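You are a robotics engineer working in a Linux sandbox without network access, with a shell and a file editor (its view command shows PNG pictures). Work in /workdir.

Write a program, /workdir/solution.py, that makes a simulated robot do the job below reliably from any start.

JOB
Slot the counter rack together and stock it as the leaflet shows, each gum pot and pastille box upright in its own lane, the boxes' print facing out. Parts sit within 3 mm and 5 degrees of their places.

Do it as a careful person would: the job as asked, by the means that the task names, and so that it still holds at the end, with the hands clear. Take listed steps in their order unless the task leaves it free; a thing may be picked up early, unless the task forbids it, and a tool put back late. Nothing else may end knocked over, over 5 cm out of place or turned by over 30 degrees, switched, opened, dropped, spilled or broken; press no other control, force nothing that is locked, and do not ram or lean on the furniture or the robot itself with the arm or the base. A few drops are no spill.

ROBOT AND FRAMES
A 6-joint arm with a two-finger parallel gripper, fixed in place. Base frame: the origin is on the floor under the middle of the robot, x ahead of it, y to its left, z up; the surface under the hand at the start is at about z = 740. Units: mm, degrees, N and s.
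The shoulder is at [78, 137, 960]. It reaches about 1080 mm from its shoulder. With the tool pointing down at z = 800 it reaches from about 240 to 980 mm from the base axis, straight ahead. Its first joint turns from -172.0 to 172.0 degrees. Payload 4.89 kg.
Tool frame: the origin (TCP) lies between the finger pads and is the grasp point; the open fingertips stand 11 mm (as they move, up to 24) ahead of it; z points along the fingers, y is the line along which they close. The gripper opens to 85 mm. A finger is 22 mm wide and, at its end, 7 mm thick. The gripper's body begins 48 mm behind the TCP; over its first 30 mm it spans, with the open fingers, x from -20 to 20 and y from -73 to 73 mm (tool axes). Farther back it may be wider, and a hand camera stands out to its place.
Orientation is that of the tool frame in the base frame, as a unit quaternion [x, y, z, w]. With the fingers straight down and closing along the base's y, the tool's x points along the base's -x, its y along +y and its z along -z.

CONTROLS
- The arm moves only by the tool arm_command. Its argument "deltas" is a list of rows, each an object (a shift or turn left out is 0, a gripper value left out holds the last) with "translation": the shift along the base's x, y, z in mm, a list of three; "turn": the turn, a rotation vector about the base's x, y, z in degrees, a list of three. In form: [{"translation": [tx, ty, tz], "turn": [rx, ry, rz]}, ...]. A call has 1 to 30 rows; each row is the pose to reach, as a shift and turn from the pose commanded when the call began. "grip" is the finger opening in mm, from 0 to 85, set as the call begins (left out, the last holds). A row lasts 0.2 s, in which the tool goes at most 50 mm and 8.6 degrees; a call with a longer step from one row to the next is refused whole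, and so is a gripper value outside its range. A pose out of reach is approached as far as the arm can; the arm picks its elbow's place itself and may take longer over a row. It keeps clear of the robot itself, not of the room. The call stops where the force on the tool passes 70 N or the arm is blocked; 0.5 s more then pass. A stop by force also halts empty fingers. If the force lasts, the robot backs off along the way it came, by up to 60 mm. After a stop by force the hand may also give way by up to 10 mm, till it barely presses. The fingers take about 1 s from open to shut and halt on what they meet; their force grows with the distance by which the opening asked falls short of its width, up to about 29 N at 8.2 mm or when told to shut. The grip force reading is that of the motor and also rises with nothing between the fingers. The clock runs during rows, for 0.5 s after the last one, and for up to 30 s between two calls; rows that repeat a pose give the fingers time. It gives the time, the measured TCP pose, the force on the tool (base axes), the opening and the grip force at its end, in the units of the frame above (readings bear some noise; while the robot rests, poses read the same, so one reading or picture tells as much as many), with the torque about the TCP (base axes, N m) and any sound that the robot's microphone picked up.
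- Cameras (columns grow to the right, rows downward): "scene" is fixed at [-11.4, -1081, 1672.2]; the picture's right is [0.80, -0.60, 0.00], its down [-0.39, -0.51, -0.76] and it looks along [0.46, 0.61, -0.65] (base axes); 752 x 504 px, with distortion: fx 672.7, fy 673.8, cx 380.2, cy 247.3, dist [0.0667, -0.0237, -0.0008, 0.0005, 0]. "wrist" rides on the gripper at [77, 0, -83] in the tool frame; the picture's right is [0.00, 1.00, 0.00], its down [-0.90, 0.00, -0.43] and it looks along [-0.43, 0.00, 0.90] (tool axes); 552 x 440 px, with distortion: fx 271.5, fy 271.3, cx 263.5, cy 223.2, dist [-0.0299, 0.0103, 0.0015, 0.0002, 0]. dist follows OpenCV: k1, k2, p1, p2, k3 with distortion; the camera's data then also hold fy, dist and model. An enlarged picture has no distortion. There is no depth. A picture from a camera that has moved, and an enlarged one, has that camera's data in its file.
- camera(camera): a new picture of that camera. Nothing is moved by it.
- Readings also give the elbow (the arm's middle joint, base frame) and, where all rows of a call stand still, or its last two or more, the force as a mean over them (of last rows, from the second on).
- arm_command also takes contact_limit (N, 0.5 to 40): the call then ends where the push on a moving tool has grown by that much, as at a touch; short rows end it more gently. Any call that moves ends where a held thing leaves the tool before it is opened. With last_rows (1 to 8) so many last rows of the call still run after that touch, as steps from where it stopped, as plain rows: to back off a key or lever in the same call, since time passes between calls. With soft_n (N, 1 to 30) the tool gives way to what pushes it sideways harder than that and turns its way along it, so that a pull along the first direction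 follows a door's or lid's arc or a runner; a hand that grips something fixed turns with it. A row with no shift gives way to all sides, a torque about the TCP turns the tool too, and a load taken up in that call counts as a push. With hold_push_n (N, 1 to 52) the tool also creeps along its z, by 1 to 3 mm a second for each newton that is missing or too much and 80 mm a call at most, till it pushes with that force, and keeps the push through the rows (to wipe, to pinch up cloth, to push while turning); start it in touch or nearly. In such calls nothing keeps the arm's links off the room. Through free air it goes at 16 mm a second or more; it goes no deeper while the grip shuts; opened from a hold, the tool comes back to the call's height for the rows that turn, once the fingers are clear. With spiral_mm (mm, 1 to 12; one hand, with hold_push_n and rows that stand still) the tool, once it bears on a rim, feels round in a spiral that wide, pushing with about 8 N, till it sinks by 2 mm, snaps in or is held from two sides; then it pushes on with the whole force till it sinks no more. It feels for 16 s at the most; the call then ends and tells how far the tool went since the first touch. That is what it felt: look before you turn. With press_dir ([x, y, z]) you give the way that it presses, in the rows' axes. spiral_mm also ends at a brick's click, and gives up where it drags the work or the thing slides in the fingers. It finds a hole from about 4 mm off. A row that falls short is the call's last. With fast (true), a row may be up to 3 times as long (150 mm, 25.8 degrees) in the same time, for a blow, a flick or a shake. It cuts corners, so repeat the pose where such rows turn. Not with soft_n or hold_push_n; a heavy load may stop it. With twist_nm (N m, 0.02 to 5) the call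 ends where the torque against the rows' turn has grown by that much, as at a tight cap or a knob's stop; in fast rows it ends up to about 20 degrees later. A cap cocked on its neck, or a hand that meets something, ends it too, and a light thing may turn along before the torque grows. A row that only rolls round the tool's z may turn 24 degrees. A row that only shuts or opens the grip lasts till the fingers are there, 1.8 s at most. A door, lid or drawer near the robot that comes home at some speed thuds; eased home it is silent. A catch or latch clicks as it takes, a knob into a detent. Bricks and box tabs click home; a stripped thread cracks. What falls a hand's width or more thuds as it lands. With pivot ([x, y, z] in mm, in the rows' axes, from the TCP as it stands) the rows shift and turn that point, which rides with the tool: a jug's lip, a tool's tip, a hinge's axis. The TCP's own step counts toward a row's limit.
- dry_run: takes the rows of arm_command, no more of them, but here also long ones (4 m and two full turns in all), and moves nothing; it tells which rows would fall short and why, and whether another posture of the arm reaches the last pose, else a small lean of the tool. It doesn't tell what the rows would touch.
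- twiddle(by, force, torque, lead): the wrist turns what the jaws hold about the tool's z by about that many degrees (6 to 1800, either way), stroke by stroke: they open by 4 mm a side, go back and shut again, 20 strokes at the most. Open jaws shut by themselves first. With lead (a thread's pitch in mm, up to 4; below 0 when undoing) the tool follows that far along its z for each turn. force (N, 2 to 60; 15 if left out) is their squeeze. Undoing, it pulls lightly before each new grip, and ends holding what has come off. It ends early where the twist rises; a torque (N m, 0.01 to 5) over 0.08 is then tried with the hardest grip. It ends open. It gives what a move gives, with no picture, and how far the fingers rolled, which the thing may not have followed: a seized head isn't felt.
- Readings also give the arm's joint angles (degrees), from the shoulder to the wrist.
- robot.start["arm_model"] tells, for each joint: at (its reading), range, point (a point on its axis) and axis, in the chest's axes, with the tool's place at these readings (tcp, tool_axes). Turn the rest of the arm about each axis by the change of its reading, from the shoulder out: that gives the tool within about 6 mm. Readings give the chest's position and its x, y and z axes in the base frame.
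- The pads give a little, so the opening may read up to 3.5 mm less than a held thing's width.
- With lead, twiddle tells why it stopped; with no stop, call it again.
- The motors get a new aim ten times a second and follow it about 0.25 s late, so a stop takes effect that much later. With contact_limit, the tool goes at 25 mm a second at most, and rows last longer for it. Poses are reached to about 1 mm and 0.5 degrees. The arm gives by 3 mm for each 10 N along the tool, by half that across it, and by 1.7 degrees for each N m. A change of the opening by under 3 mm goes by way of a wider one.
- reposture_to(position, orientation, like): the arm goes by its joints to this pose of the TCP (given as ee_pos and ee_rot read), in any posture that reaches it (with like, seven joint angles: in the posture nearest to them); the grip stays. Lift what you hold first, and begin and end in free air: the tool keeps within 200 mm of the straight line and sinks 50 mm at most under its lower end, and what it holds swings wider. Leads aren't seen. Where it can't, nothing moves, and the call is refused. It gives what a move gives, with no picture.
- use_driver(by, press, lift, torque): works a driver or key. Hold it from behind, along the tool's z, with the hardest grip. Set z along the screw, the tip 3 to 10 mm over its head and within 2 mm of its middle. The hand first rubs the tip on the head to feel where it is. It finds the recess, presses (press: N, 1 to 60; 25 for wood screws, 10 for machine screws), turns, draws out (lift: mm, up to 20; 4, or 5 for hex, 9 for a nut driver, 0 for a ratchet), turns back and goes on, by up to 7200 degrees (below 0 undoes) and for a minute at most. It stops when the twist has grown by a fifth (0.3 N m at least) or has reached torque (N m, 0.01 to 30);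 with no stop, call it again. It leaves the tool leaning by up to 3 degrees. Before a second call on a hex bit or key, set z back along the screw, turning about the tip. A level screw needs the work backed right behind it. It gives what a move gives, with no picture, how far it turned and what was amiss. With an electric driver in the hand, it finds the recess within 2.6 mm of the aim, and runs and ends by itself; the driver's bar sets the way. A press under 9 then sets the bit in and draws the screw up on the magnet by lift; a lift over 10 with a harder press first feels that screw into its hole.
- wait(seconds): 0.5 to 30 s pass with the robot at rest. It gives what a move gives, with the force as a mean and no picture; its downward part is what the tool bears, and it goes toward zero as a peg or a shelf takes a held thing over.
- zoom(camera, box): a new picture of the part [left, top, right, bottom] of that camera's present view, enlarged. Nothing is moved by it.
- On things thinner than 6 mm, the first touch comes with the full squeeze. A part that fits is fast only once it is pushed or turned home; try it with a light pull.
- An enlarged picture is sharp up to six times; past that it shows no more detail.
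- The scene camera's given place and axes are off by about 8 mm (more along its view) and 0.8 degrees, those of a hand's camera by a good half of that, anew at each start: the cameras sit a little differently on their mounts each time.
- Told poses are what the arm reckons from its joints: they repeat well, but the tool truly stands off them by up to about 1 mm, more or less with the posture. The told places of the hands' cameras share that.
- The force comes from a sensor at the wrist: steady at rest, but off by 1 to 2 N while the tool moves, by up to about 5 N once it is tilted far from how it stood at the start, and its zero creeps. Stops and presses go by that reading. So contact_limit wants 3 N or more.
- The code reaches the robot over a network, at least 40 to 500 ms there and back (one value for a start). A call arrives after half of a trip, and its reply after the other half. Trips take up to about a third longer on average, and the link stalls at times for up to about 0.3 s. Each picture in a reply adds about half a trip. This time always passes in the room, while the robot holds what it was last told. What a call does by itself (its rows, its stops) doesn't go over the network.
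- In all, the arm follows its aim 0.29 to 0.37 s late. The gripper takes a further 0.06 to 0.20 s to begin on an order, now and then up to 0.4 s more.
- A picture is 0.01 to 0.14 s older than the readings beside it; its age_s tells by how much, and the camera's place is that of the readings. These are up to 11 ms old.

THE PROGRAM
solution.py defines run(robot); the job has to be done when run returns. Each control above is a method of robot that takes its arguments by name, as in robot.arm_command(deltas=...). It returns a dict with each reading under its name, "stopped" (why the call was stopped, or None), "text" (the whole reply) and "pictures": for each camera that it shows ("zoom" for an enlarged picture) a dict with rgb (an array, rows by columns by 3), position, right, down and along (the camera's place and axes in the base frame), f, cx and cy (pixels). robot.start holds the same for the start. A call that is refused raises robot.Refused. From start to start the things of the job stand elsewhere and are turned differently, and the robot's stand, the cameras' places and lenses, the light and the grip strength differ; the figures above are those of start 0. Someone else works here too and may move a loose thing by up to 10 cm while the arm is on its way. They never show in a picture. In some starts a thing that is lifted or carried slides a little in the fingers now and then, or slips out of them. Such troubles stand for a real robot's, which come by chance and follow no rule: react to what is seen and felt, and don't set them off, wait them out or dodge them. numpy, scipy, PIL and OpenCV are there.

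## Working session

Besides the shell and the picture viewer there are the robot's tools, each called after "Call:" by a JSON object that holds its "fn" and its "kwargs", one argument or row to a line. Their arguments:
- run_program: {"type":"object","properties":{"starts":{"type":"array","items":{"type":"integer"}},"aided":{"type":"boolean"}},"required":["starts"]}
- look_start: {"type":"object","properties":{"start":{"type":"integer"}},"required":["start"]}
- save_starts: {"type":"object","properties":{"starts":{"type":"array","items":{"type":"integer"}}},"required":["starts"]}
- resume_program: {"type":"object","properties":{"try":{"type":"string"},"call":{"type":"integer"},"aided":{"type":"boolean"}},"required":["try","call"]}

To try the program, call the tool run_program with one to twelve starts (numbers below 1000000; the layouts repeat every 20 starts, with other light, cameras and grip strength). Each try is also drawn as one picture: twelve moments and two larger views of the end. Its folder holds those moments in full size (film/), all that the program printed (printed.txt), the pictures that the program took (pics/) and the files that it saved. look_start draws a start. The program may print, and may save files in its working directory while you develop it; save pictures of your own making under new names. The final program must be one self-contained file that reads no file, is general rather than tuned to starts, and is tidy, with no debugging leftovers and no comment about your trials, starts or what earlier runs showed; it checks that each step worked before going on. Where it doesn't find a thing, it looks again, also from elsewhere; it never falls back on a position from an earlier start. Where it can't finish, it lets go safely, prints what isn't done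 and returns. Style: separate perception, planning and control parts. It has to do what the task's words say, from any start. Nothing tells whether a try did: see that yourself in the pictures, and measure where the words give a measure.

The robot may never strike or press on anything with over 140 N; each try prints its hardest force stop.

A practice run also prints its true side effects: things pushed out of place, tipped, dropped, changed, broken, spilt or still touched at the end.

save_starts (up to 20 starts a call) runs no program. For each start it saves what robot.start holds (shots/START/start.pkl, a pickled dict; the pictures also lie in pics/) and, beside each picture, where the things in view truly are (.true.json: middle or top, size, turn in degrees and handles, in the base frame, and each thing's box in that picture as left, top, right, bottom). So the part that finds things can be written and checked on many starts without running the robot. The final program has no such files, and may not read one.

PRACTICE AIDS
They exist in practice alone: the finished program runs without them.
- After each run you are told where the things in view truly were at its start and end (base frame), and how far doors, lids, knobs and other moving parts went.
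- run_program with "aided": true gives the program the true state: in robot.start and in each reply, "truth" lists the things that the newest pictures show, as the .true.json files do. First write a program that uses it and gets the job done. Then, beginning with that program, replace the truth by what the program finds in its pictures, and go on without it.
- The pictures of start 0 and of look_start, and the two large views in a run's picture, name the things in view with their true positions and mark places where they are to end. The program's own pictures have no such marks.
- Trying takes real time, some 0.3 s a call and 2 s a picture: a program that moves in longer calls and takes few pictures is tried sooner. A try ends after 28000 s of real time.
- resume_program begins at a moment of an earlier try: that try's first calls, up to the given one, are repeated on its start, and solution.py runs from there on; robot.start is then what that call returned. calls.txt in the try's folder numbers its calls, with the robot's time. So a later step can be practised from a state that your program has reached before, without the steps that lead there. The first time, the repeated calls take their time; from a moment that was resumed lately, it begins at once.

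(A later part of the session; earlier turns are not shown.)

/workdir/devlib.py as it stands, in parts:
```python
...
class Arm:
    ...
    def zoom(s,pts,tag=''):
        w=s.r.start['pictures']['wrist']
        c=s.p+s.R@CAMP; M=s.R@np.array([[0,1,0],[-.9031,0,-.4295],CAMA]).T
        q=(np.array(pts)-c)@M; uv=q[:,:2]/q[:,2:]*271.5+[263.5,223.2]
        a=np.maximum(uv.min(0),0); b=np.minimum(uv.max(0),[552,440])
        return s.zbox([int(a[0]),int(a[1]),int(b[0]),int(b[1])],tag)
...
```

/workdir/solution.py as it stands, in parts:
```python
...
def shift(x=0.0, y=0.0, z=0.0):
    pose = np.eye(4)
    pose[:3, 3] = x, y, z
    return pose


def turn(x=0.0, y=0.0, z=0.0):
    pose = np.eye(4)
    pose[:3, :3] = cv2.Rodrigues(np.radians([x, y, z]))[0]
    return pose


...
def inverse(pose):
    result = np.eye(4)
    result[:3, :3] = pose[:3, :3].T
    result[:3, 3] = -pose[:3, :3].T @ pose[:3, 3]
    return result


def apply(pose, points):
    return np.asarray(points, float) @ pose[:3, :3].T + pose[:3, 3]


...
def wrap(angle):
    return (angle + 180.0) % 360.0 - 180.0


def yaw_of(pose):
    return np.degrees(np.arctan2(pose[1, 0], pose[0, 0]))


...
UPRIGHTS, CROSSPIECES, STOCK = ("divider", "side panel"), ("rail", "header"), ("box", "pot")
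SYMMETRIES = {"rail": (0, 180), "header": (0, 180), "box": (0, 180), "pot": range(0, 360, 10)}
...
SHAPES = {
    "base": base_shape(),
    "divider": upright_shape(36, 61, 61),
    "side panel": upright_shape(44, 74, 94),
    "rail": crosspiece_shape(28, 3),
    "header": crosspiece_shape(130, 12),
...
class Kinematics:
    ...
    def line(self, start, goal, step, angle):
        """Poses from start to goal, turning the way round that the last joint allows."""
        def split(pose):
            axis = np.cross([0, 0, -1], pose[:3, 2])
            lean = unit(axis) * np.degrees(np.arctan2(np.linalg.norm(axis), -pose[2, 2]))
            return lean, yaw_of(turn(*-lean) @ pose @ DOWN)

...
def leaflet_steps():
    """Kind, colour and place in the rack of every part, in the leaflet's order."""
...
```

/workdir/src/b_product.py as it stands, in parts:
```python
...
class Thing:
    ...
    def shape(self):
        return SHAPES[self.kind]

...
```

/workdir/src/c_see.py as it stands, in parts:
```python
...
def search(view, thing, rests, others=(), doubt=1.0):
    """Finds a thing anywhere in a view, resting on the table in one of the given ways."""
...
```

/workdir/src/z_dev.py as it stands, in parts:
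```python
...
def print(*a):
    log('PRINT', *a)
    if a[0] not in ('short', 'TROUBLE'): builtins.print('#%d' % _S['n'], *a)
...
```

Call:
{"fn": "run_program", "kwargs": {
  "starts": [204,205,206,207,208,209,210,211,212,213,214,215]
}}

```text
start 204: the program ran to its end; ended at 819 s after 352 calls; force stops 0; side effects: none; picture: runs/041_start204/film.png
truly, at the start (base frame, mm): rack base middle [550.0, -237.0, 761.0], turned -11.0 degrees; side panel middle [641.0, 107.0, 795.0], turned 23.0 degrees; lane divider middle [671.0, 37.0, 778.0], turned 23.0 degrees; lane divider middle [656.0, 72.0, 778.0], turned 23.0 degrees; side panel middle [686.0, 2.0, 795.0], turned 23.0 degrees; price rail middle [824.0, -313.0, 762.0], turned 35.0 degrees; price rail middle [846.0, -344.0, 762.0], turned 35.0 degrees; header board middle [868.0, -375.0, 813.0], turned 35.0 degrees; gum pot middle [611.0, -395.0, 775.0], turned -137.0 degrees; gum pot middle [892.0, -530.0, 775.0], turned -85.0 degrees; gum pot middle [682.0, -571.0, 775.0], turned 123.0 degrees; pastille box middle [750.0, -172.0, 780.0], turned -147.0 degrees; pastille box middle [661.0, 182.0, 780.0], turned 179.0 degrees; pastille box middle [831.0, 131.0, 780.0], turned 142.0 degrees
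truly, at the end (base frame, mm): rack base middle [550.0, -237.0, 761.0], turned -11.0 degrees; side panel middle [646.0, -256.0, 795.0], turned 79.0 degrees; lane divider middle [519.0, -230.0, 778.0], turned 79.0 degrees; lane divider middle [582.0, -243.0, 778.0], turned 79.0 degrees; side panel middle [455.0, -218.0, 795.0], turned 79.0 degrees; price rail middle [551.0, -236.0, 797.0], turned -11.0 degrees; price rail middle [541.0, -289.0, 772.0], turned -11.0 degrees; header board middle [561.0, -185.0, 848.0], turned -11.0 degrees; gum pot middle [482.0, -252.0, 793.0], turned 12.0 degrees; gum pot middle [546.0, -265.0, 793.0], turned 34.0 degrees; gum pot middle [608.0, -277.0, 793.0], turned -130.0 degrees; pastille box middle [493.0, -198.0, 823.0], turned 169.0 degrees; pastille box middle [557.0, -210.0, 823.0], turned -11.0 degrees; pastille box middle [620.0, -221.0, 823.0], turned -11.0 degrees; grooved stand middle [846.0, -344.0, 749.0], turned -55.0 degrees
The rack is built and stocked.

start 205: the program ran to its end; ended at 1085 s after 388 calls; force stops 0; side effects: none; picture: runs/041_start205/film.png
truly, at the start (base frame, mm): rack base middle [606.0, -167.0, 761.0], turned 156.0 degrees; side panel middle [626.0, 132.0, 795.0], turned 1.0 degrees; lane divider middle [628.0, 56.0, 778.0], turned 1.0 degrees; lane divider middle [627.0, 94.0, 778.0], turned 1.0 degrees; side panel middle [628.0, 18.0, 795.0], turned 1.0 degrees; price rail middle [756.0, -336.0, 762.0], turned -7.0 degrees; price rail middle [751.0, -374.0, 762.0], turned -7.0 degrees; header board middle [746.0, -412.0, 813.0], turned -7.0 degrees; gum pot middle [870.0, -592.0, 775.0], turned 175.0 degrees; gum pot middle [478.0, -449.0, 775.0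], turned -61.0 degrees; gum pot middle [849.0, -516.0, 775.0], turned 31.0 degrees; pastille box middle [840.0, -92.0, 780.0], turned 3.0 degrees; pastille box middle [773.0, 198.0, 780.0], turned -17.0 degrees; pastille box middle [861.0, 47.0, 780.0], turned 97.0 degrees
truly, at the end (base frame, mm): rack base middle [606.0, -168.0, 761.0], turned 156.0 degrees; side panel middle [517.0, -128.0, 795.0], turned -114.0 degrees; lane divider middle [636.0, -181.0, 779.0], turned -114.0 degrees; lane divider middle [576.0, -154.0, 779.0], turned -114.0 degrees; side panel middle [695.0, -207.0, 795.0], turned -114.0 degrees; price rail middle [606.0, -168.0, 797.0], turned -24.0 degrees; price rail middle [628.0, -119.0, 772.0], turned -24.0 degrees; header board middle [585.0, -216.0, 848.0], turned -24.0 degrees; gum pot middle [678.0, -168.0, 793.0], turned 120.0 degrees; gum pot middle [618.0, -142.0, 793.0], turned -97.0 degrees; gum pot middle [559.0, -115.0, 793.0], turned -68.0 degrees; pastille box middle [655.0, -218.0, 823.0], turned -24.0 degrees; pastille box middle [596.0, -192.0, 823.0], turned 156.0 degrees; pastille box middle [537.0, -166.0, 823.0], turned -24.0 degrees; grooved stand middle [627.0, 75.0, 749.0], turned -89.0 degrees; grooved stand middle [751.0, -374.0, 749.0], turned -97.0 degrees
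The rack is built and stocked.

start 206: the program ran to its end; ended at 890 s after 340 calls; force stops 0; side effects: none; picture: runs/041_start206/film.png
truly, at the start (base frame, mm): rack base middle [692.0, -329.0, 761.0], turned 82.0 degrees; side panel middle [419.0, -47.0, 795.0], turned 20.0 degrees; lane divider middle [445.0, -118.0, 778.0], turned 20.0 degrees; lane divider middle [432.0, -82.0, 778.0], turned 20.0 degrees; side panel middle [458.0, -154.0, 795.0], turned 20.0 degrees; price rail middle [620.0, -500.0, 762.0], turned 1.0 degrees; price rail middle [620.0, -538.0, 762.0], turned 1.0 degrees; header board middle [621.0, -576.0, 813.0], turned 1.0 degrees; gum pot middle [552.0, -720.0, 775.0], turned -64.0 degrees; gum pot middle [465.0, -598.0, 775.0], turned -97.0 degrees; gum pot middle [518.0, -388.0, 775.0], turned -94.0 degrees; pastille box middle [719.0, -134.0, 780.0], turned 130.0 degrees; pastille box middle [747.0, -43.0, 780.0], turned 19.0 degrees; pastille box middle [488.0, 53.0, 780.0], turned 174.0 degrees; grooved stand middle [620.0, -538.0, 749.0], turned -89.0 degrees
truly, at the end (base frame, mm): rack base middle [691.0, -329.0, 761.0], turned 81.0 degrees; side panel middle [706.0, -233.0, 795.0], turned 172.0 degrees; lane divider middle [687.0, -361.0, 778.0], turned 171.0 degrees; lane divider middle [697.0, -297.0, 778.0], turned 171.0 degrees; side panel middle [677.0, -425.0, 795.0], turned 172.0 degrees; price rail middle [691.0, -329.0, 797.0], turned -98.0 degrees; price rail middle [744.0, -337.0, 772.0], turned -98.0 degrees; header board middle [640.0, -321.0, 848.0], turned -99.0 degrees; gum pot middle [711.0, -397.0, 793.0], turned -174.0 degrees; gum pot middle [720.0, -333.0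, 793.0], turned 164.0 degrees; gum pot middle [730.0, -269.0, 793.0], turned 126.0 degrees; pastille box middle [655.0, -388.0, 823.0], turned 81.0 degrees; pastille box middle [664.0, -325.0, 823.0], turned 81.0 degrees; pastille box middle [674.0, -261.0, 823.0], turned -99.0 degrees; leaflet middle [936.0, -392.0, 873.0], turned -85.0 degrees; grooved stand middle [620.0, -538.0, 749.0], turned -89.0 degrees
The rack is built and stocked.

start 207: the program ran to its end; ended at 778 s after 335 calls; force stops 0; side effects: none; picture: runs/041_start207/film.png
truly, at the start (base frame, mm): rack base middle [505.0, -234.0, 761.0], turned -100.0 degrees; side panel middle [527.0, 99.0, 795.0], turned 13.0 degrees; lane divider middle [544.0, 25.0, 778.0], turned 13.0 degrees; lane divider middle [535.0, 62.0, 778.0], turned 13.0 degrees; side panel middle [552.0, -12.0, 795.0], turned 13.0 degrees; price rail middle [682.0, -428.0, 762.0], turned -12.0 degrees; price rail middle [674.0, -465.0, 762.0], turned -12.0 degrees; header board middle [666.0, -503.0, 813.0], turned -12.0 degrees; gum pot middle [496.0, -476.0, 775.0], turned 13.0 degrees; gum pot middle [677.0, -219.0, 775.0], turned 177.0 degrees; gum pot middle [473.0, -619.0, 775.0], turned -172.0 degrees; pastille box middle [805.0, 85.0, 780.0], turned 157.0 degrees; pastille box middle [429.0, 155.0, 780.0], turned 168.0 degrees; pastille box middle [581.0, 206.0, 780.0], turned 121.0 degrees
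truly, at the end (base frame, mm): rack base middle [506.0, -234.0, 761.0], turned -101.0 degrees; side panel middle [488.0, -330.0, 795.0], turned -11.0 degrees; lane divider middle [512.0, -202.0, 778.0], turned -11.0 degrees; lane divider middle [500.0, -267.0, 778.0], turned -11.0 degrees; side panel middle [524.0, -139.0, 795.0], turned -11.0 degrees; price rail middle [507.0, -235.0, 797.0], turned -101.0 degrees; price rail middle [454.0, -225.0, 772.0], turned -101.0 degrees; header board middle [558.0, -244.0, 848.0], turned -101.0 degrees; gum pot middle [491.0, -165.0, 793.0], turned 81.0 degrees; gum pot middle [479.0, -229.0, 793.0], turned 177.0 degrees; gum pot middle [467.0, -294.0, 793.0], turned -133.0 degrees; pastille box middle [545.0, -176.0, 823.0], turned 79.0 degrees; pastille box middle [533.0, -240.0, 823.0], turned 79.0 degrees; pastille box middle [521.0, -304.0, 823.0], turned 79.0 degrees; grooved stand middle [540.0, 43.0, 749.0], turned -77.0 degrees; grooved stand middle [674.0, -466.0, 749.0], turned -102.0 degrees
The rack is built and stocked.

start 208: the program ran to its end; ended at 872 s after 338 calls; force stops 0; side effects: none; picture: runs/041_start208/film.png
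truly, at the start (base frame, mm): rack base middle [650.0, -131.0, 761.0], turned -174.0 degrees; side panel middle [597.0, 122.0, 795.0], turned -6.0 degrees; lane divider middle [589.0, 47.0, 778.0], turned -6.0 degrees; lane divider middle [593.0, 84.0, 778.0], turned -6.0 degrees; side panel middle [585.0, 9.0, 795.0], turned -6.0 degrees; price rail middle [714.0, -282.0, 762.0], turned -6.0 degrees; price rail middle [710.0, -320.0, 762.0], turned -6.0 degrees; header board middle [707.0, -357.0, 813.0], turned -6.0 degrees; gum pot middle [442.0, -542.0, 775.0], turned -115.0 degrees; gum pot middle [639.0, -663.0, 775.0], turned -49.0 degrees; gum pot middle [447.0, -434.0, 775.0], turned 88.0 degrees; pastille box middle [422.0, 179.0, 780.0], turned 157.0 degrees; pastille box middle [776.0, 121.0, 780.0], turned -145.0 degrees; pastille box middle [704.0, 204.0, 780.0], turned -121.0 degrees; grooved stand middle [591.0, 66.0, 749.0], turned -96.0 degrees
truly, at the end (base frame, mm): rack base middle [650.0, -132.0, 761.0], turned -174.0 degrees; side panel middle [554.0, -142.0, 795.0], turned -84.0 degrees; lane divider middle [683.0, -129.0, 779.0], turned -84.0 degrees; lane divider middle [618.0, -135.0, 779.0], turned -84.0 degrees; side panel middle [748.0, -122.0, 795.0], turned -84.0 degrees; price rail middle [651.0, -133.0, 797.0], turned 6.0 degrees; price rail middle [646.0, -79.0, 772.0], turned 6.0 degrees; header board middle [657.0, -185.0, 848.0], turned 6.0 degrees; gum pot middle [713.0, -98.0, 793.0], turned -109.0 degrees; gum pot middle [649.0, -104.0, 793.0], turned -54.0 degrees; gum pot middle [584.0, -110.0, 793.0], turned 46.0 degrees; pastille box middle [719.0, -151.0, 823.0], turned 6.0 degrees; pastille box middle [655.0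, -158.0, 823.0], turned -174.0 degrees; pastille box middle [589.0, -165.0, 823.0], turned -174.0 degrees; leaflet middle [952.0, -163.0, 873.0], turned -92.0 degrees; grooved stand middle [591.0, 66.0, 749.0], turned -96.0 degrees
The rack is built and stocked.

start 209: the program ran to its end; ended at 838 s after 334 calls; force stops 0; side effects: none; picture: runs/041_start209/film.png
truly, at the start (base frame, mm): rack base middle [622.0, -328.0, 761.0], turned -168.0 degrees; side panel middle [527.0, -47.0, 795.0], turned -20.0 degrees; lane divider middle [502.0, -118.0, 778.0], turned -20.0 degrees; lane divider middle [514.0, -83.0, 778.0], turned -20.0 degrees; side panel middle [489.0, -154.0, 795.0], turned -20.0 degrees; price rail middle [715.0, -541.0, 762.0], turned -6.0 degrees; price rail middle [711.0, -579.0, 762.0], turned -6.0 degrees; header board middle [708.0, -616.0, 813.0], turned -6.0 degrees; gum pot middle [649.0, -750.0, 775.0], turned -13.0 degrees; gum pot middle [512.0, -602.0, 775.0], turned -5.0 degrees; gum pot middle [813.0, -336.0, 775.0], turned 0.0 degrees; pastille box middle [835.0, -263.0, 780.0], turned 147.0 degrees; pastille box middle [570.0, 77.0, 780.0], turned -127.0 degrees; pastille box middle [765.0, -171.0, 780.0], turned -124.0 degrees
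truly, at the end (base frame, mm): rack base middle [622.0, -328.0, 761.0], turned -167.0 degrees; side panel middle [527.0, -350.0, 795.0], turned -78.0 degrees; lane divider middle [654.0, -322.0, 778.0], turned -78.0 degrees; lane divider middle [590.0, -336.0, 778.0], turned -78.0 degrees; side panel middle [717.0, -308.0, 795.0], turned -78.0 degrees; price rail middle [623.0, -330.0, 797.0], turned 12.0 degrees; price rail middle [611.0, -277.0, 772.0], turned 12.0 degrees; header board middle [633.0, -380.0, 848.0], turned 12.0 degrees; gum pot middle [680.0, -288.0, 793.0], turned -11.0 degrees; gum pot middle [616.0, -301.0, 793.0], turned -3.0 degrees; gum pot middle [552.0, -316.0, 793.0], turned -59.0 degrees; pastille box middle [691.0, -341.0, 823.0], turned 12.0 degrees; pastille box middle [628.0, -355.0, 823.0], turned -168.0 degrees; pastille box middle [564.0, -369.0, 823.0], turned -168.0 degrees; grooved stand middle [508.0, -100.0, 749.0], turned -110.0 degrees; leaflet middle [1005.0, -277.0, 873.0], turned -92.0 degrees
The rack is built and stocked.

start 210: the program ran to its end; ended at 761 s after 337 calls; force stops 0; side effects: none; picture: runs/041_start210/film.png
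truly, at the start (base frame, mm): rack base middle [826.0, -311.0, 761.0], turned -164.0 degrees; side panel middle [648.0, -29.0, 795.0], turned -4.0 degrees; lane divider middle [642.0, -105.0, 778.0], turned -4.0 degrees; lane divider middle [645.0, -67.0, 778.0], turned -4.0 degrees; side panel middle [640.0, -143.0, 795.0], turned -4.0 degrees; price rail middle [717.0, -473.0, 762.0], turned 2.0 degrees; price rail middle [718.0, -511.0, 762.0], turned 2.0 degrees; header board middle [719.0, -549.0, 813.0], turned 2.0 degrees; gum pot middle [911.0, -504.0, 775.0], turned 109.0 degrees; gum pot middle [825.0, -719.0, 775.0], turned -125.0 degrees; gum pot middle [542.0, -538.0, 775.0], turned 69.0 degrees; pastille box middle [906.0, 55.0, 780.0], turned -109.0 degrees; pastille box middle [914.0, -138.0, 780.0], turned -90.0 degrees; pastille box middle [750.0, 6.0, 780.0], turned -91.0 degrees; grooved stand middle [644.0, -86.0, 749.0], turned -94.0 degrees
truly, at the end (base frame, mm): rack base middle [826.0, -312.0, 761.0], turned -164.0 degrees; side panel middle [733.0, -340.0, 795.0], turned -74.0 degrees; lane divider middle [857.0, -303.0, 779.0], turned -74.0 degrees; lane divider middle [795.0, -322.0, 778.0], turned -74.0 degrees; side panel middle [920.0, -285.0, 795.0], turned -74.0 degrees; price rail middle [827.0, -314.0, 797.0], turned 16.0 degrees; price rail middle [812.0, -262.0, 772.0], turned 16.0 degrees; header board middle [841.0, -363.0, 848.0], turned 16.0 degrees; gum pot middle [881.0, -268.0, 793.0], turned 91.0 degrees; gum pot middle [819.0, -287.0, 793.0], turned -146.0 degrees; gum pot middle [756.0, -304.0, 793.0], turned 34.0 degrees; pastille box middle [896.0, -321.0, 823.0], turned -164.0 degrees; pastille box middle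 [834.0, -338.0, 823.0], turned -164.0 degrees; pastille box middle [771.0, -357.0, 823.0], turned -164.0 degrees; leaflet middle [1114.0, -200.0, 873.0], turned -90.0 degrees; grooved stand middle [644.0, -86.0, 749.0], turned -94.0 degrees
The rack is built and stocked.

start 211: the program ran to its end; ended at 770 s after 330 calls; force stops 0; side effects: none; picture: runs/041_start211/film.png
truly, at the start (base frame, mm): rack base middle [688.0, -217.0, 761.0], turned -177.0 degrees; side panel middle [584.0, 35.0, 795.0], turned 24.0 degrees; lane divider middle [615.0, -35.0, 778.0], turned 24.0 degrees; lane divider middle [599.0, 0.0, 778.0], turned 24.0 degrees; side panel middle [631.0, -69.0, 795.0], turned 24.0 degrees; price rail middle [783.0, -410.0, 762.0], turned 31.0 degrees; price rail middle [802.0, -443.0, 762.0], turned 31.0 degrees; header board middle [822.0, -475.0, 813.0], turned 31.0 degrees; gum pot middle [662.0, -697.0, 775.0], turned 49.0 degrees; gum pot middle [786.0, -613.0, 775.0], turned -15.0 degrees; gum pot middle [602.0, -613.0, 775.0], turned -151.0 degrees; pastille box middle [903.0, 22.0, 780.0], turned 96.0 degrees; pastille box middle [748.0, 199.0, 780.0], turned -114.0 degrees; pastille box middle [909.0, -235.0, 780.0], turned -148.0 degrees; grooved stand middle [607.0, -17.0, 749.0], turned -66.0 degrees
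truly, at the end (base frame, mm): rack base middle [688.0, -217.0, 761.0], turned -177.0 degrees; side panel middle [590.0, -222.0, 795.0], turned -87.0 degrees; lane divider middle [720.0, -216.0, 779.0], turned -87.0 degrees; lane divider middle [655.0, -219.0, 779.0], turned -87.0 degrees; side panel middle [785.0, -213.0, 795.0], turned -87.0 degrees; price rail middle [688.0, -219.0, 797.0], turned 2.0 degrees; price rail middle [686.0, -165.0, 772.0], turned 3.0 degrees; header board middle [691.0, -271.0, 848.0], turned 2.0 degrees; gum pot middle [751.0, -187.0, 793.0], turned 41.0 degrees; gum pot middle [687.0, -190.0, 793.0], turned -32.0 degrees; gum pot middle [622.0, -192.0, 793.0], turned 161.0 degrees; pastille box middle [754.0, -242.0, 823.0], turned 2.0 degrees; pastille box middle [690.0, -245.0, 823.0], turned -178.0 degrees; pastille box middle [625.0, -247.0, 823.0], turned -177.0 degrees; grooved stand middle [607.0, -17.0, 749.0], turned -66.0 degrees; leaflet middle [1057.0, -292.0, 873.0], turned -89.0 degrees
The rack is built and stocked.

start 212: the program ran to its end; ended at 833 s after 356 calls; force stops 0; side effects: none; picture: runs/041_start212/film.png
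truly, at the start (base frame, mm): rack base middle [548.0, -240.0, 761.0], turned -95.0 degrees; side panel middle [534.0, 83.0, 795.0], turned -14.0 degrees; lane divider middle [515.0, 9.0, 778.0], turned -14.0 degrees; lane divider middle [524.0, 46.0, 778.0], turned -14.0 degrees; side panel middle [506.0, -28.0, 795.0], turned -14.0 degrees; price rail middle [719.0, -405.0, 762.0], turned 0.0 degrees; price rail middle [719.0, -443.0, 762.0], turned 0.0 degrees; header board middle [719.0, -481.0, 813.0], turned 0.0 degrees; gum pot middle [638.0, -544.0, 775.0], turned 113.0 degrees; gum pot middle [601.0, -634.0, 775.0], turned 140.0 degrees; gum pot middle [465.0, -495.0, 775.0], turned 160.0 degrees; pastille box middle [708.0, -280.0, 780.0], turned -168.0 degrees; pastille box middle [646.0, 112.0, 780.0], turned 126.0 degrees; pastille box middle [683.0, -37.0, 780.0], turned 54.0 degrees
truly, at the end (base frame, mm): rack base middle [549.0, -240.0, 761.0], turned -95.0 degrees; side panel middle [541.0, -337.0, 795.0], turned -5.0 degrees; lane divider middle [552.0, -208.0, 779.0], turned -5.0 degrees; lane divider middle [547.0, -272.0, 779.0], turned -5.0 degrees; side panel middle [557.0, -143.0, 795.0], turned -5.0 degrees; price rail middle [551.0, -240.0, 797.0], turned -95.0 degrees; price rail middle [497.0, -236.0, 772.0], turned -95.0 degrees; header board middle [602.0, -244.0, 848.0], turned -95.0 degrees; gum pot middle [527.0, -173.0, 793.0], turned 171.0 degrees; gum pot middle [521.0, -237.0, 793.0], turned 165.0 degrees; gum pot middle [516.0, -302.0, 793.0], turned -165.0 degrees; pastille box middle [582.0, -178.0, 823.0], turned -95.0 degrees; pastille box middle [576.0, -242.0, 823.0], turned 86.0 degrees; pastille box middle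 [571.0, -307.0, 823.0], turned 85.0 degrees; grooved stand middle [520.0, 28.0, 749.0], turned -104.0 degrees; grooved stand middle [719.0, -442.0, 749.0], turned -90.0 degrees
The rack is built and stocked.

start 213: the program ran to its end; ended at 860 s after 358 calls; force stops 0; side effects: none; picture: runs/041_start213/film.png
truly, at the start (base frame, mm): rack base middle [597.0, -282.0, 761.0], turned -1.0 degrees; side panel middle [451.0, -32.0, 795.0], turned 11.0 degrees; lane divider middle [466.0, -106.0, 778.0], turned 11.0 degrees; lane divider middle [458.0, -69.0, 778.0], turned 11.0 degrees; side panel middle [473.0, -144.0, 795.0], turned 11.0 degrees; price rail middle [668.0, -534.0, 762.0], turned -27.0 degrees; price rail middle [651.0, -568.0, 762.0], turned -27.0 degrees; header board middle [633.0, -602.0, 813.0], turned -27.0 degrees; gum pot middle [526.0, -766.0, 775.0], turned 163.0 degrees; gum pot middle [398.0, -585.0, 775.0], turned -118.0 degrees; gum pot middle [770.0, -349.0, 775.0], turned -173.0 degrees; pastille box middle [791.0, -261.0, 780.0], turned -40.0 degrees; pastille box middle [762.0, -27.0, 780.0], turned -144.0 degrees; pastille box middle [760.0, -171.0, 780.0], turned 164.0 degrees; grooved stand middle [462.0, -88.0, 749.0], turned -79.0 degrees; grooved stand middle [651.0, -568.0, 749.0], turned -117.0 degrees
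truly, at the end (base frame, mm): rack base middle [597.0, -281.0, 761.0], turned -2.0 degrees; side panel middle [694.0, -284.0, 795.0], turned 89.0 degrees; lane divider middle [564.0, -280.0, 779.0], turned 89.0 degrees; lane divider middle [629.0, -282.0, 779.0], turned 89.0 degrees; side panel middle [499.0, -278.0, 795.0], turned 89.0 degrees; price rail middle [597.0, -280.0, 797.0], turned -1.0 degrees; price rail middle [596.0, -334.0, 772.0], turned -2.0 degrees; header board middle [598.0, -228.0, 848.0], turned -2.0 degrees; gum pot middle [531.0, -308.0, 793.0], turned -22.0 degrees; gum pot middle [596.0, -310.0, 793.0], turned 20.0 degrees; gum pot middle [661.0, -311.0, 793.0], turned -66.0 degrees; pastille box middle [533.0, -252.0, 823.0], turned 179.0 degrees; pastille box middle [597.0, -254.0, 823.0], turned 178.0 degrees; pastille box middle [663.0, -255.0, 823.0], turned 178.0 degrees; grooved stand middle [651.0, -568.0, 749.0], turned -117.0 degrees; grooved stand middle [462.0, -88.0, 749.0], turned -79.0 degrees
The rack is built and stocked.

start 214: the program ran to its end; ended at 846 s after 347 calls; force stops 0; side effects: none; picture: runs/041_start214/film.png
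truly, at the start (base frame, mm): rack base middle [555.0, -260.0, 761.0], turned -12.0 degrees; side panel middle [417.0, 5.0, 795.0], turned 23.0 degrees; lane divider middle [446.0, -65.0, 778.0], turned 23.0 degrees; lane divider middle [432.0, -30.0, 778.0], turned 23.0 degrees; side panel middle [461.0, -100.0, 795.0], turned 23.0 degrees; price rail middle [628.0, -407.0, 762.0], turned 4.0 degrees; price rail middle [631.0, -445.0, 762.0], turned 4.0 degrees; header board middle [633.0, -483.0, 813.0], turned 4.0 degrees; gum pot middle [441.0, -569.0, 775.0], turned 40.0 degrees; gum pot middle [453.0, -440.0, 775.0], turned -69.0 degrees; gum pot middle [538.0, -558.0, 775.0], turned 132.0 degrees; pastille box middle [573.0, 179.0, 780.0], turned 97.0 degrees; pastille box middle [673.0, -50.0, 780.0], turned -12.0 degrees; pastille box middle [572.0, -109.0, 780.0], turned -27.0 degrees; grooved stand middle [439.0, -47.0, 749.0], turned -67.0 degrees
truly, at the end (base frame, mm): rack base middle [555.0, -259.0, 761.0], turned -12.0 degrees; side panel middle [651.0, -280.0, 795.0], turned 78.0 degrees; lane divider middle [524.0, -252.0, 778.0], turned 78.0 degrees; lane divider middle [587.0, -266.0, 778.0], turned 78.0 degrees; side panel middle [460.0, -238.0, 795.0], turned 78.0 degrees; price rail middle [556.0, -258.0, 797.0], turned -12.0 degrees; price rail middle [544.0, -311.0, 772.0], turned -13.0 degrees; header board middle [567.0, -207.0, 848.0], turned -13.0 degrees; gum pot middle [487.0, -272.0, 793.0], turned -153.0 degrees; gum pot middle [550.0, -286.0, 793.0], turned 48.0 degrees; gum pot middle [615.0, -301.0, 793.0], turned -111.0 degrees; pastille box middle [499.0, -217.0, 823.0], turned -13.0 degrees; pastille box middle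 [562.0, -232.0, 823.0], turned -12.0 degrees; pastille box middle [626.0, -247.0, 823.0], turned -13.0 degrees; grooved stand middle [631.0, -445.0, 749.0], turned -86.0 degrees; grooved stand middle [439.0, -47.0, 749.0], turned -67.0 degrees
The rack is built and stocked.

start 215: the program ran to its end; ended at 2069 s after 767 calls; force stops 0; side effects: none; picture: runs/041_start215/film.png
truly, at the start (base frame, mm): rack base middle [700.0, -147.0, 761.0], turned -2.0 degrees; side panel middle [553.0, 177.0, 795.0], turned -14.0 degrees; lane divider middle [535.0, 103.0, 778.0], turned -14.0 degrees; lane divider middle [544.0, 140.0, 778.0], turned -14.0 degrees; side panel middle [526.0, 66.0, 795.0], turned -14.0 degrees; price rail middle [588.0, -319.0, 762.0], turned 13.0 degrees; price rail middle [596.0, -356.0, 762.0], turned 13.0 degrees; header board middle [605.0, -393.0, 813.0], turned 13.0 degrees; gum pot middle [401.0, -509.0, 775.0], turned 58.0 degrees; gum pot middle [758.0, -447.0, 775.0], turned -156.0 degrees; gum pot middle [477.0, -574.0, 775.0], turned 33.0 degrees; pastille box middle [507.0, -12.0, 780.0], turned -36.0 degrees; pastille box middle [669.0, -4.0, 780.0], turned -114.0 degrees; pastille box middle [779.0, -14.0, 780.0], turned 35.0 degrees; grooved stand middle [540.0, 121.0, 749.0], turned -104.0 degrees
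truly, at the end (base frame, mm): rack base middle [700.0, -145.0, 761.0], turned -2.0 degrees; side panel middle [798.0, -149.0, 795.0], turned 88.0 degrees; lane divider middle [668.0, -144.0, 778.0], turned 88.0 degrees; lane divider middle [733.0, -146.0, 778.0], turned 88.0 degrees; side panel middle [603.0, -142.0, 795.0], turned 88.0 degrees; price rail middle [700.0, -144.0, 797.0], turned 178.0 degrees; price rail middle [698.0, -199.0, 772.0], turned -2.0 degrees; header board middle [702.0, -92.0, 848.0], turned -2.0 degrees; gum pot middle [634.0, -172.0, 793.0], turned -124.0 degrees; gum pot middle [700.0, -175.0, 793.0], turned -47.0 degrees; gum pot middle [764.0, -177.0, 793.0], turned 163.0 degrees; pastille box middle [636.0, -116.0, 823.0], turned -2.0 degrees; pastille box middle [701.0, -119.0, 823.0], turned 178.0 degrees; pastille box middle [766.0, -120.0, 823.0], turned -2.0 degrees; grooved stand middle [597.0, -357.0, 749.0], turned -77.0 degrees; leaflet middle [1003.0, -157.0, 873.0], turned -90.0 degrees
The rack is built and stocked.
```

```bash
cd /workdir; cmp solution.py /tmp/final_v1.py && echo same; cat > endtxt.py <<'E'
import sys,numpy as np
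from solution import *
K=['side panel','divider','divider','side panel','rail','rail','header']+['pot']*3+['box']*3
def chk(line):
    n,*r=line.split(';'); r=[list(map(float,x.split())) for x in r]; B=shift(*r[0][:2],740)@turn(z=r[0][3]); out={}
    for k,c,p in leaflet_steps():
        w=apply(B@p,SHAPES[k].middle); t=min((t for t,kk in zip(r[1:],K) if kk==k),key=lambda t:np.linalg.norm(w-t[:3])); m=2 if k in SYMMETRIES else 1
        out.setdefault(k,[]).append((np.linalg.norm(w-t[:3]),0 if k=='pot' else abs(wrap(m*(t[3]-yaw_of(B@p))))/m))
    print(n,' '.join('%s %.1f/%.0f'%(k[:3],*np.max(v,0)) for k,v in out.items()))
for l in sys.stdin: chk(l)
E
python3 endtxt.py <<'E'
204;550 -237 761 -11;646 -256 795 79;519 -230 778 79;582 -243 778 79;455 -218 795 79;551 -236 797 -11;541 -289 772 -11;561 -185 848 -11;482 -252 793;546 -265 793;608 -277 793;493 -198 823 169;557 -210 823 -11;620 -221 823 -11
205;606 -168 761 156;517 -128 795 -114;636 -181 779 -114;576 -154 779 -114;695 -207 795 -114;606 -168 797 -24;628 -119 772 -24;585 -216 848 -24;678 -168 793;618 -142 793;559 -115 793;655 -218 823 -24;596 -192 823 156;537 -166 823 -24
206;691 -329 761 81;706 -233 795 172;687 -361 778 171;697 -297 778 171;677 -425 795 172;691 -329 797 -98;744 -337 772 -98;640 -321 848 -99;711 -397 793;720 -333 793;730 -269 793;655 -388 823 81;664 -325 823 81;674 -261 823 -99
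207;506 -234 761 -101;488 -330 795 -11;512 -202 778 -11;500 -267 778 -11;524 -139 795 -11;507 -235 797 -101;454 -225 772 -101;558 -244 848 -101;491 -165 793;479 -229 793;467 -294 793;545 -176 823 79;533 -240 823 79;521 -304 823 79
208;650 -132 761 -174;554 -142 795 -84;683 -129 779 -84;618 -135 779 -84;748 -122 795 -84;651 -133 797 6;646 -79 772 6;657 -185 848 6;713 -98 793;649 -104 793;584 -110 793;719 -151 823 6;655 -158 823 -174;589 -165 823 -174
209;622 -328 761 -167;527 -350 795 -78;654 -322 778 -78;590 -336 778 -78;717 -308 795 -78;623 -330 797 12;611 -277 772 12;633 -380 848 12;680 -288 793;616 -301 793;552 -316 793;691 -341 823 12;628 -355 823 -168;564 -369 823 -168
210;826 -312 761 -164;733 -340 795 -74;857 -303 779 -74;795 -322 778 -74;920 -285 795 -74;827 -314 797 16;812 -262 772 16;841 -363 848 16;881 -268 793;819 -287 793;756 -304 793;896 -321 823 -164;834 -338 823 -164;771 -357 823 -164
211;688 -217 761 -177;590 -222 795 -87;720 -216 779 -87;655 -219 779 -87;785 -213 795 -87;688 -219 797 2;686 -165 772 3;691 -271 848 2;751 -187 793;687 -190 793;622 -192 793;754 -242 823 2;690 -245 823 -178;625 -247 823 -177
212;549 -240 761 -95;541 -337 795 -5;552 -208 779 -5;547 -272 779 -5;557 -143 795 -5;551 -240 797 -95;497 -236 772 -95;602 -244 848 -95;527 -173 793;521 -237 793;516 -302 793;582 -178 823 -95;576 -242 823 86;571 -307 823 85
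213;597 -281 761 -2;694 -284 795 89;564 -280 779 89;629 -282 779 89;499 -278 795 89;597 -280 797 -1;596 -334 772 -2;598 -228 848 -2;531 -308 793;596 -310 793;661 -311 793;533 -252 823 179;597 -254 823 178;663 -255 823 178
214;555 -259 761 -12;651 -280 795 78;524 -252 778 78;587 -266 778 78;460 -238 795 78;556 -258 797 -12;544 -311 772 -13;567 -207 848 -13;487 -272 793;550 -286 793;615 -301 793;499 -217 823 -13;562 -232 823 -12;626 -247 823 -13
215;700 -145 761 -2;798 -149 795 88;668 -144 778 88;733 -146 778 88;603 -142 795 88;700 -144 797 178;698 -199 772 -2;702 -92 848 -2;634 -172 793;700 -175 793;764 -177 793;636 -116 823 -2;701 -119 823 178;766 -120 823 -2
E
ls runs/041_start215 runs/041_start215/film; ls runs/041_start215/pics | tail -4; awk '{print $4}' runs/041_start215/calls.txt | sort | uniq -c; python3 -c "
from PIL import Image; print(Image.open('runs/041_start215/film.png').size)"
```

```text
same
204 div 1.3/0 sid 0.8/0 rai 1.1/0 hea 0.9/0 box 1.9/0 pot 1.7/0
205 div 1.0/0 sid 0.7/0 rai 1.5/0 hea 0.7/0 box 1.6/0 pot 2.1/0
206 div 1.2/0 sid 1.3/1 rai 1.5/1 hea 1.4/0 box 1.5/0 pot 3.2/0
207 div 1.2/0 sid 0.9/0 rai 1.1/0 hea 0.1/0 box 1.2/0 pot 1.4/0
208 div 0.9/0 sid 1.1/0 rai 1.6/0 hea 1.5/0 box 2.4/0 pot 2.2/0
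209 div 1.4/1 sid 1.9/1 rai 1.1/1 hea 1.0/1 box 1.1/1 pot 1.5/0
210 div 1.2/0 sid 1.3/0 rai 1.1/0 hea 0.4/0 box 0.8/0 pot 1.4/0
211 div 1.0/0 sid 1.2/0 rai 1.2/1 hea 1.1/1 box 1.2/1 pot 1.2/0
212 div 1.0/0 sid 0.5/0 rai 1.0/0 hea 0.7/0 box 0.5/1 pot 1.0/0
213 div 0.7/1 sid 0.7/1 rai 0.9/1 hea 0.9/0 box 1.0/1 pot 2.0/0
214 div 1.0/0 sid 1.0/0 rai 0.8/1 hea 1.0/1 box 2.6/1 pot 2.8/0
215 div 0.7/0 sid 0.8/0 rai 1.0/0 hea 0.2/0 box 1.3/0 pot 2.9/0
runs/041_start215:
calls.txt
film
film.png
pics
printed.txt
solution.py

runs/041_start215/film:
00_0s.png
01_54s.png
02_129s.png
03_206s.png
04_321s.png
05_505s.png
06_696s.png
07_1067s.png
08_1249s.png
09_1489s.png
10_1836s.png
11_2069s.png
826_zoom.json
826_zoom.png
827_zoom.json
827_zoom.png
    514 arm_command
    253 zoom
(1280, 1000)
```

View /workdir/runs/041_start215/film.png

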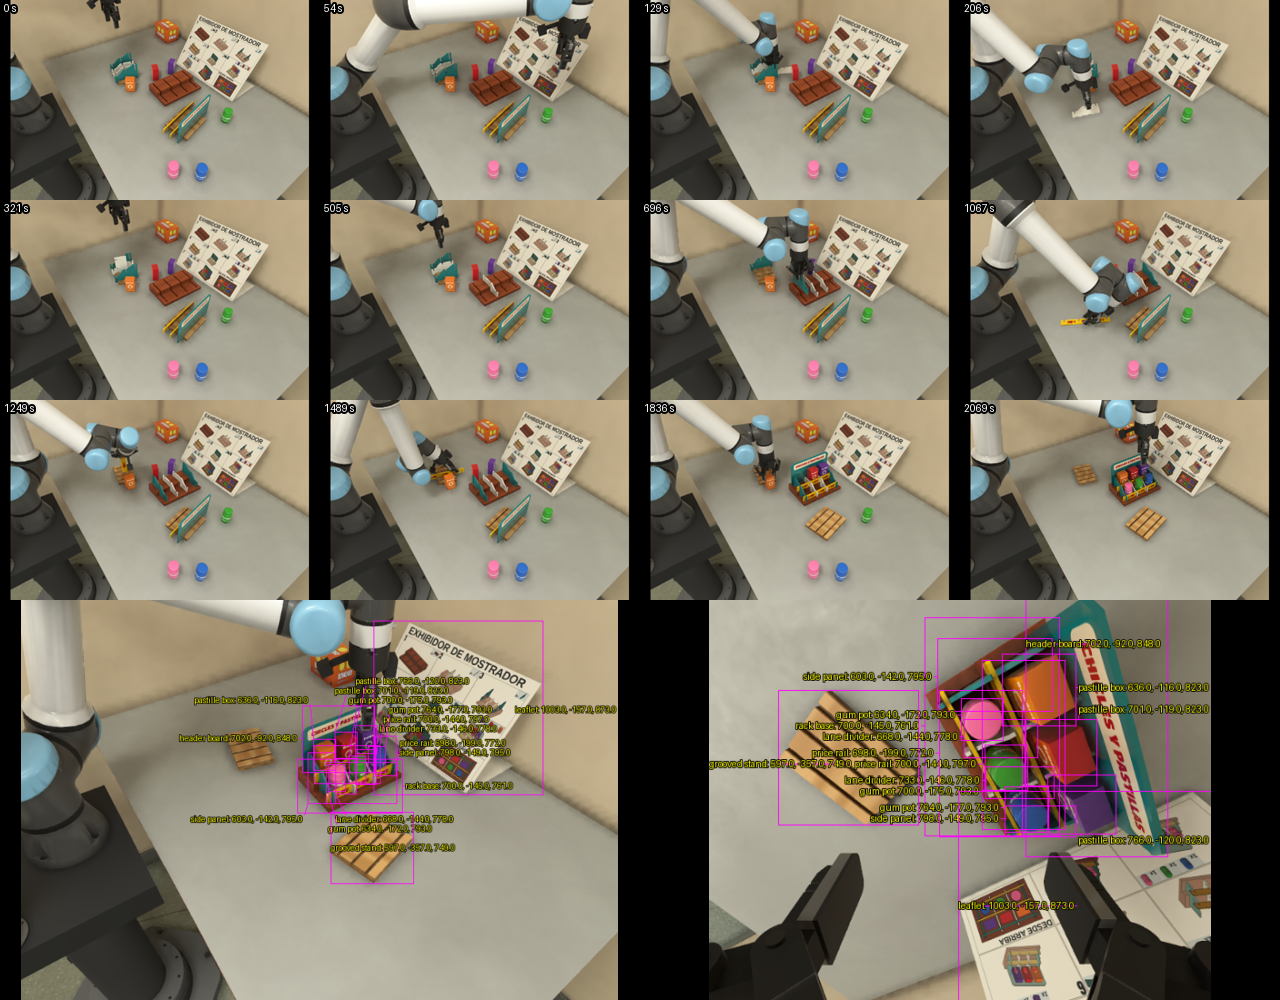

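```bash
cd /workdir; python3 - <<'E'
import re,glob,json,numpy as np
for s in (15,115,135):
    for f in glob.glob(f'shots/{s}/pics/*scene*.true.json'):
        d=json.load(open(f)); d=d if isinstance(d,list) else d.get('things',d)
        print(s,[ (t.get('centre'),t.get('yaw')) for t in d if t['name']=='leaflet'])
D={'pot':[],'box':[]}
for f in sorted(glob.glob('runs/03[456]*/log.txt')+glob.glob('runs/040*/log.txt')):
    seen={'pot':{},'box':{}}
    for l in open(f):
        m=re.search(r'seat_of (\w+) (pot|box) \[([^\]]*)\]',l)
        if m and m[1] not in seen[m[2]]: seen[m[2]][m[1]]=np.array(m[3].split(),float)[:2]
    for k in D:
        if len(seen[k])==3: D[k].append(list(seen[k].values()))
    print(f[13:17],' '.join('%4.1f,%4.1f '%tuple(v) for v in seen['pot'].values()),end=' |' if len(D['box'])%2 else '\n')
v=np.array(D['pot']); v=v[abs(v).max((1,2))<5]
print('\nmean',v.mean((0,1)),'total',v.std((0,1)),'within',np.sqrt(v.var(1,ddof=1).mean(0)))
E
```

```text
15 []
115 []
135 []
t121 -0.5, 0.4  -1.1, 0.2  -0.4, 0.1  |t122 -1.0,-0.2  -1.0,-0.1  -0.3, 0.0 
t129  0.4, 2.1   0.3,-1.8  -0.0,-0.1  |t131 -1.0, 0.4  -0.2,-0.4  -1.8, 0.0 
t132 -1.2,-0.4  -0.2,-1.0  -1.6,-0.3  |t133 -1.3,-0.8  -1.0,-0.5  -0.5, 0.2 
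t140 -0.1,-1.3  -0.5, 0.3  -1.6, 0.8  |t143 -0.4,-0.1  -1.2,-0.7  -0.6,-0.5 
t144 -0.5,-0.1   0.1, 0.1  -0.4,-0.2  |t147 -0.3,-0.3  -0.3,-2.1  -0.5,-1.2 
t148 -0.1, 0.2  -0.0,-0.2  |t150 -0.3, 0.8  -1.2,-0.4  -0.6,-0.4 
t154 -1.5,-0.1  -1.1, 0.0  -0.5, 1.4  |t155 -0.4, 0.2   0.1,-0.1  -0.7, 1.0 
t156 -1.0,-0.6  -0.6,-0.9  -1.0, 0.1  |t157 -1.1, 1.0  -0.8, 1.1  -0.4, 0.5 
t158 -2.1,-0.4  -0.5, 0.8  -0.4, 0.2  |t159 -0.4, 0.2  -1.5,-0.6  -0.9,-0.4 
t148  0.7, 0.7   0.8, 0.3   0.1,-0.2  |t160 -1.4,-0.2  -0.7,-0.4  -1.2,-0.1 
t161 -1.1, 0.8  -0.7, 0.4  -0.7, 0.2  |t162 -0.3,-1.2  -0.6,-0.2   0.9,-0.1 
t163 -0.7, 0.3   0.0,-0.7  -0.2, 0.2  |t164 -0.5, 0.2   0.2,-0.2  -0.2,-0.1 
t165 -0.2, 0.3   0.0, 0.2  -0.1, 0.1  |t166 -3.3, 0.5  -3.6, 1.1  -2.1, 1.4 
t167 -0.4,-0.2  -0.4,-0.4  -0.5,-1.1  |t169  1.1,-0.2   0.3,-0.4  -0.2,-0.7 
t170 -0.4, 2.3   0.5, 0.1   0.8,-0.4  |t171 -0.6,-0.2  -0.4,-0.0  -0.1, 0.8 
t172 -0.3,-1.1  -0.2,-0.1  -0.4,-0.6  |t173 -1.2,-1.0  -0.5,-0.5   0.1, 0.0 
t174 -0.9,-1.4  -1.4,-0.0  -1.1, 0.1  |t175 -0.3, 0.2  -0.8,-0.5  -0.7,-0.4 
t176  0.2,-0.1   0.2,-0.3  -0.2,-0.3  |t177 -0.8,-0.1  -0.1, 0.5  -0.3, 0.2 
t178 -0.5,-0.0   0.6, 0.5   0.1,-0.2  |t179  1.5,-7.7   0.5, 0.5  -0.5, 0.3 
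t180 -0.9,-0.2  -0.5, 0.1  -0.7, 0.3  |t181 -2.4,-0.3  -0.6,-0.5  -1.5, 0.2 
t182  0.5, 0.3   0.4,-0.1   1.6,-0.4  |t183 -0.1,-1.4  -0.2,-1.7  -1.4,-2.1 

mean [-0.54158333 -0.10308333] total [0.76016007 0.70162169] within [0.50327511 0.60524719]
```

```bash
cd /workdir && cat > endtxt.py <<'E'
import sys,numpy as np
from solution import *
K=['side panel','divider','divider','side panel','rail','rail','header']+['pot']*3+['box']*3
def chk(line):
    n,*r=line.split(';'); r=[list(map(float,x.split())) for x in r]; B=shift(*r[0][:2],740)@turn(z=r[0][3]); out={}; P=[]
    for k,c,p in leaflet_steps():
        w=apply(B@p,SHAPES[k].middle); P.append((k,p,min((t for t,kk in zip(r[1:],K) if kk==k),key=lambda t:np.linalg.norm(w-t[:3]))))
    # the base's pose within its rounding, from the plates that sit in it
    f=lambda x:np.r_[np.concatenate([(apply(shift(*x[:2])@B@turn(z=x[2])@p,SHAPES[k].middle)-t[:3])[:2] for k,p,t in P[:7]]),1.5*x]
    x=least_squares(f,np.zeros(3),bounds=(-.5,.5)).x; B=shift(*x[:2])@B@turn(z=x[2])
    for k,p,t in P:
        m=2 if k in SYMMETRIES else 1; e=apply(inverse(B),t[:3])-apply(p,SHAPES[k].middle)+(0,.45*(k=='pot'),0)
        out.setdefault(k,[]).append((np.linalg.norm(e),0 if k=='pot' else abs(wrap(m*(t[3]-yaw_of(B@p))))/m))
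        if '-v' in sys.argv and k in STOCK: print(k,e[:2].round(1),end=' ')
    print(n,' '.join('%s %.1f/%.0f'%(k[:3],*np.max(v,0)) for k,v in out.items()))
for l in sys.stdin: chk(l)
E
python3 endtxt.py -v <<'E'
206;691 -329 761 81;706 -233 795 172;687 -361 778 171;697 -297 778 171;677 -425 795 172;691 -329 797 -98;744 -337 772 -98;640 -321 848 -99;711 -397 793;720 -333 793;730 -269 793;655 -388 823 81;664 -325 823 81;674 -261 823 -99
208;650 -132 761 -174;554 -142 795 -84;683 -129 779 -84;618 -135 779 -84;748 -122 795 -84;651 -133 797 6;646 -79 772 6;657 -185 848 6;713 -98 793;649 -104 793;584 -110 793;719 -151 823 6;655 -158 823 -174;589 -165 823 -174
214;555 -259 761 -12;651 -280 795 78;524 -252 778 78;587 -266 778 78;460 -238 795 78;556 -258 797 -12;544 -311 772 -13;567 -207 848 -13;487 -272 793;550 -286 793;615 -301 793;499 -217 823 -13;562 -232 823 -12;626 -247 823 -13
215;700 -145 761 -2;798 -149 795 88;668 -144 778 88;733 -146 778 88;603 -142 795 88;700 -144 797 178;698 -199 772 -2;702 -92 848 -2;634 -172 793;700 -175 793;764 -177 793;636 -116 823 -2;701 -119 823 178;766 -120 823 -2
E
python3 - <<'E'
import glob,cv2,numpy as np
ims=[]
for r in ('040_start175','041_start215'):
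    f=sorted(glob.glob(f'/workdir/runs/{r}/film/[01][0-9]_*s.png')); ims+=[cv2.resize(cv2.imread(x),(500,335)) for x in (f[0],f[-1])]
cv2.imwrite('/workdir/pics/m.png',np.vstack([np.hstack(ims[:2]),np.hstack(ims[2:])]))
E
```

```text
box [-0.4  0.3] box [-0.2  0.5] box [ 1.2 -0.2] pot [ 0.2 -1.2] pot [ 0.4 -1. ] pot [ 0.8 -1.8] 206 div 0.8/0 sid 0.5/1 rai 1.0/1 hea 0.9/0 box 1.2/0 pot 2.0/0
box [-0.4 -0.7] box [-1.8 -0.9] box [-1.2 -1.3] pot [-1.1 -0.9] pot [-1.4 -0.2] pot [-0.6  0.4] 208 div 0.7/0 sid 0.5/0 rai 1.0/0 hea 1.1/0 box 2.0/0 pot 1.4/0
box [ 1.4 -0.4] box [0.7 0.5] box [0.9 1.7] pot [ 2.2 -0.5] pot [0.5 0.3] pot [0.9 0.5] 214 div 0.6/0 sid 0.4/0 rai 0.5/1 hea 0.4/1 box 2.0/1 pot 2.3/0
box [-0.2  0.3] box [-0.1 -1. ] box [-0.2 -0.3] pot [-0.1 -1.7] pot [ 0.8 -2. ] pot [-0.2 -1.3] 215 div 0.7/0 sid 0.4/0 rai 0.8/0 hea 0.3/0 box 1.0/0 pot 2.2/0
```

View /workdir/pics/m.png

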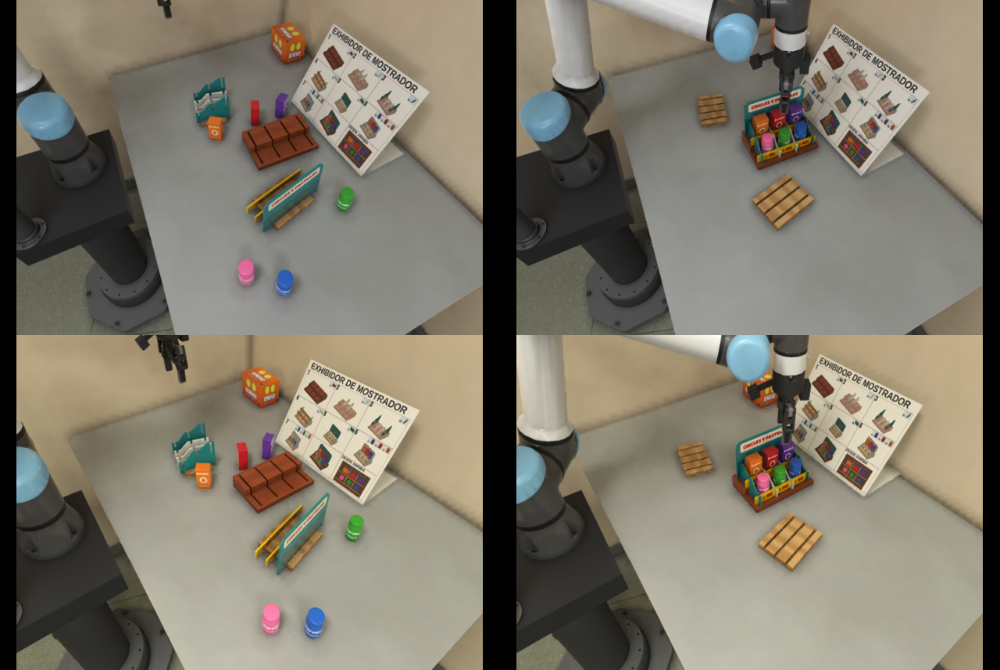

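```bash
cd /workdir; cat > endpics.py <<'E'
import glob,cv2,numpy as np,sys
ims=[]
for r in sorted(glob.glob('/workdir/runs/%s*'%sys.argv[1])):
    f=sorted(glob.glob(r+'/pics/*zoom.png'),key=lambda x:int(x.split('/')[-1].split('_')[0]))
    pair=[]
    for x in f[-2:]:
        im=cv2.imread(x); s=260/max(im.shape[:2]); im=cv2.resize(im,None,fx=s,fy=s,interpolation=cv2.INTER_AREA); c=np.zeros((260,260,3),np.uint8); c[:im.shape[0],:im.shape[1]]=im; pair.append(c)
    c=np.hstack(pair); cv2.putText(c,r[-3:],(4,20),0,0.7,(0,255,255),2); ims.append(c)
while len(ims)%3: ims.append(ims[0]*0)
cv2.imwrite('/workdir/pics/m.png',np.vstack([np.hstack(ims[i:i+3]) for i in range(0,len(ims),3)]))
E
python3 endpics.py 041
```

```text
(no output)
```

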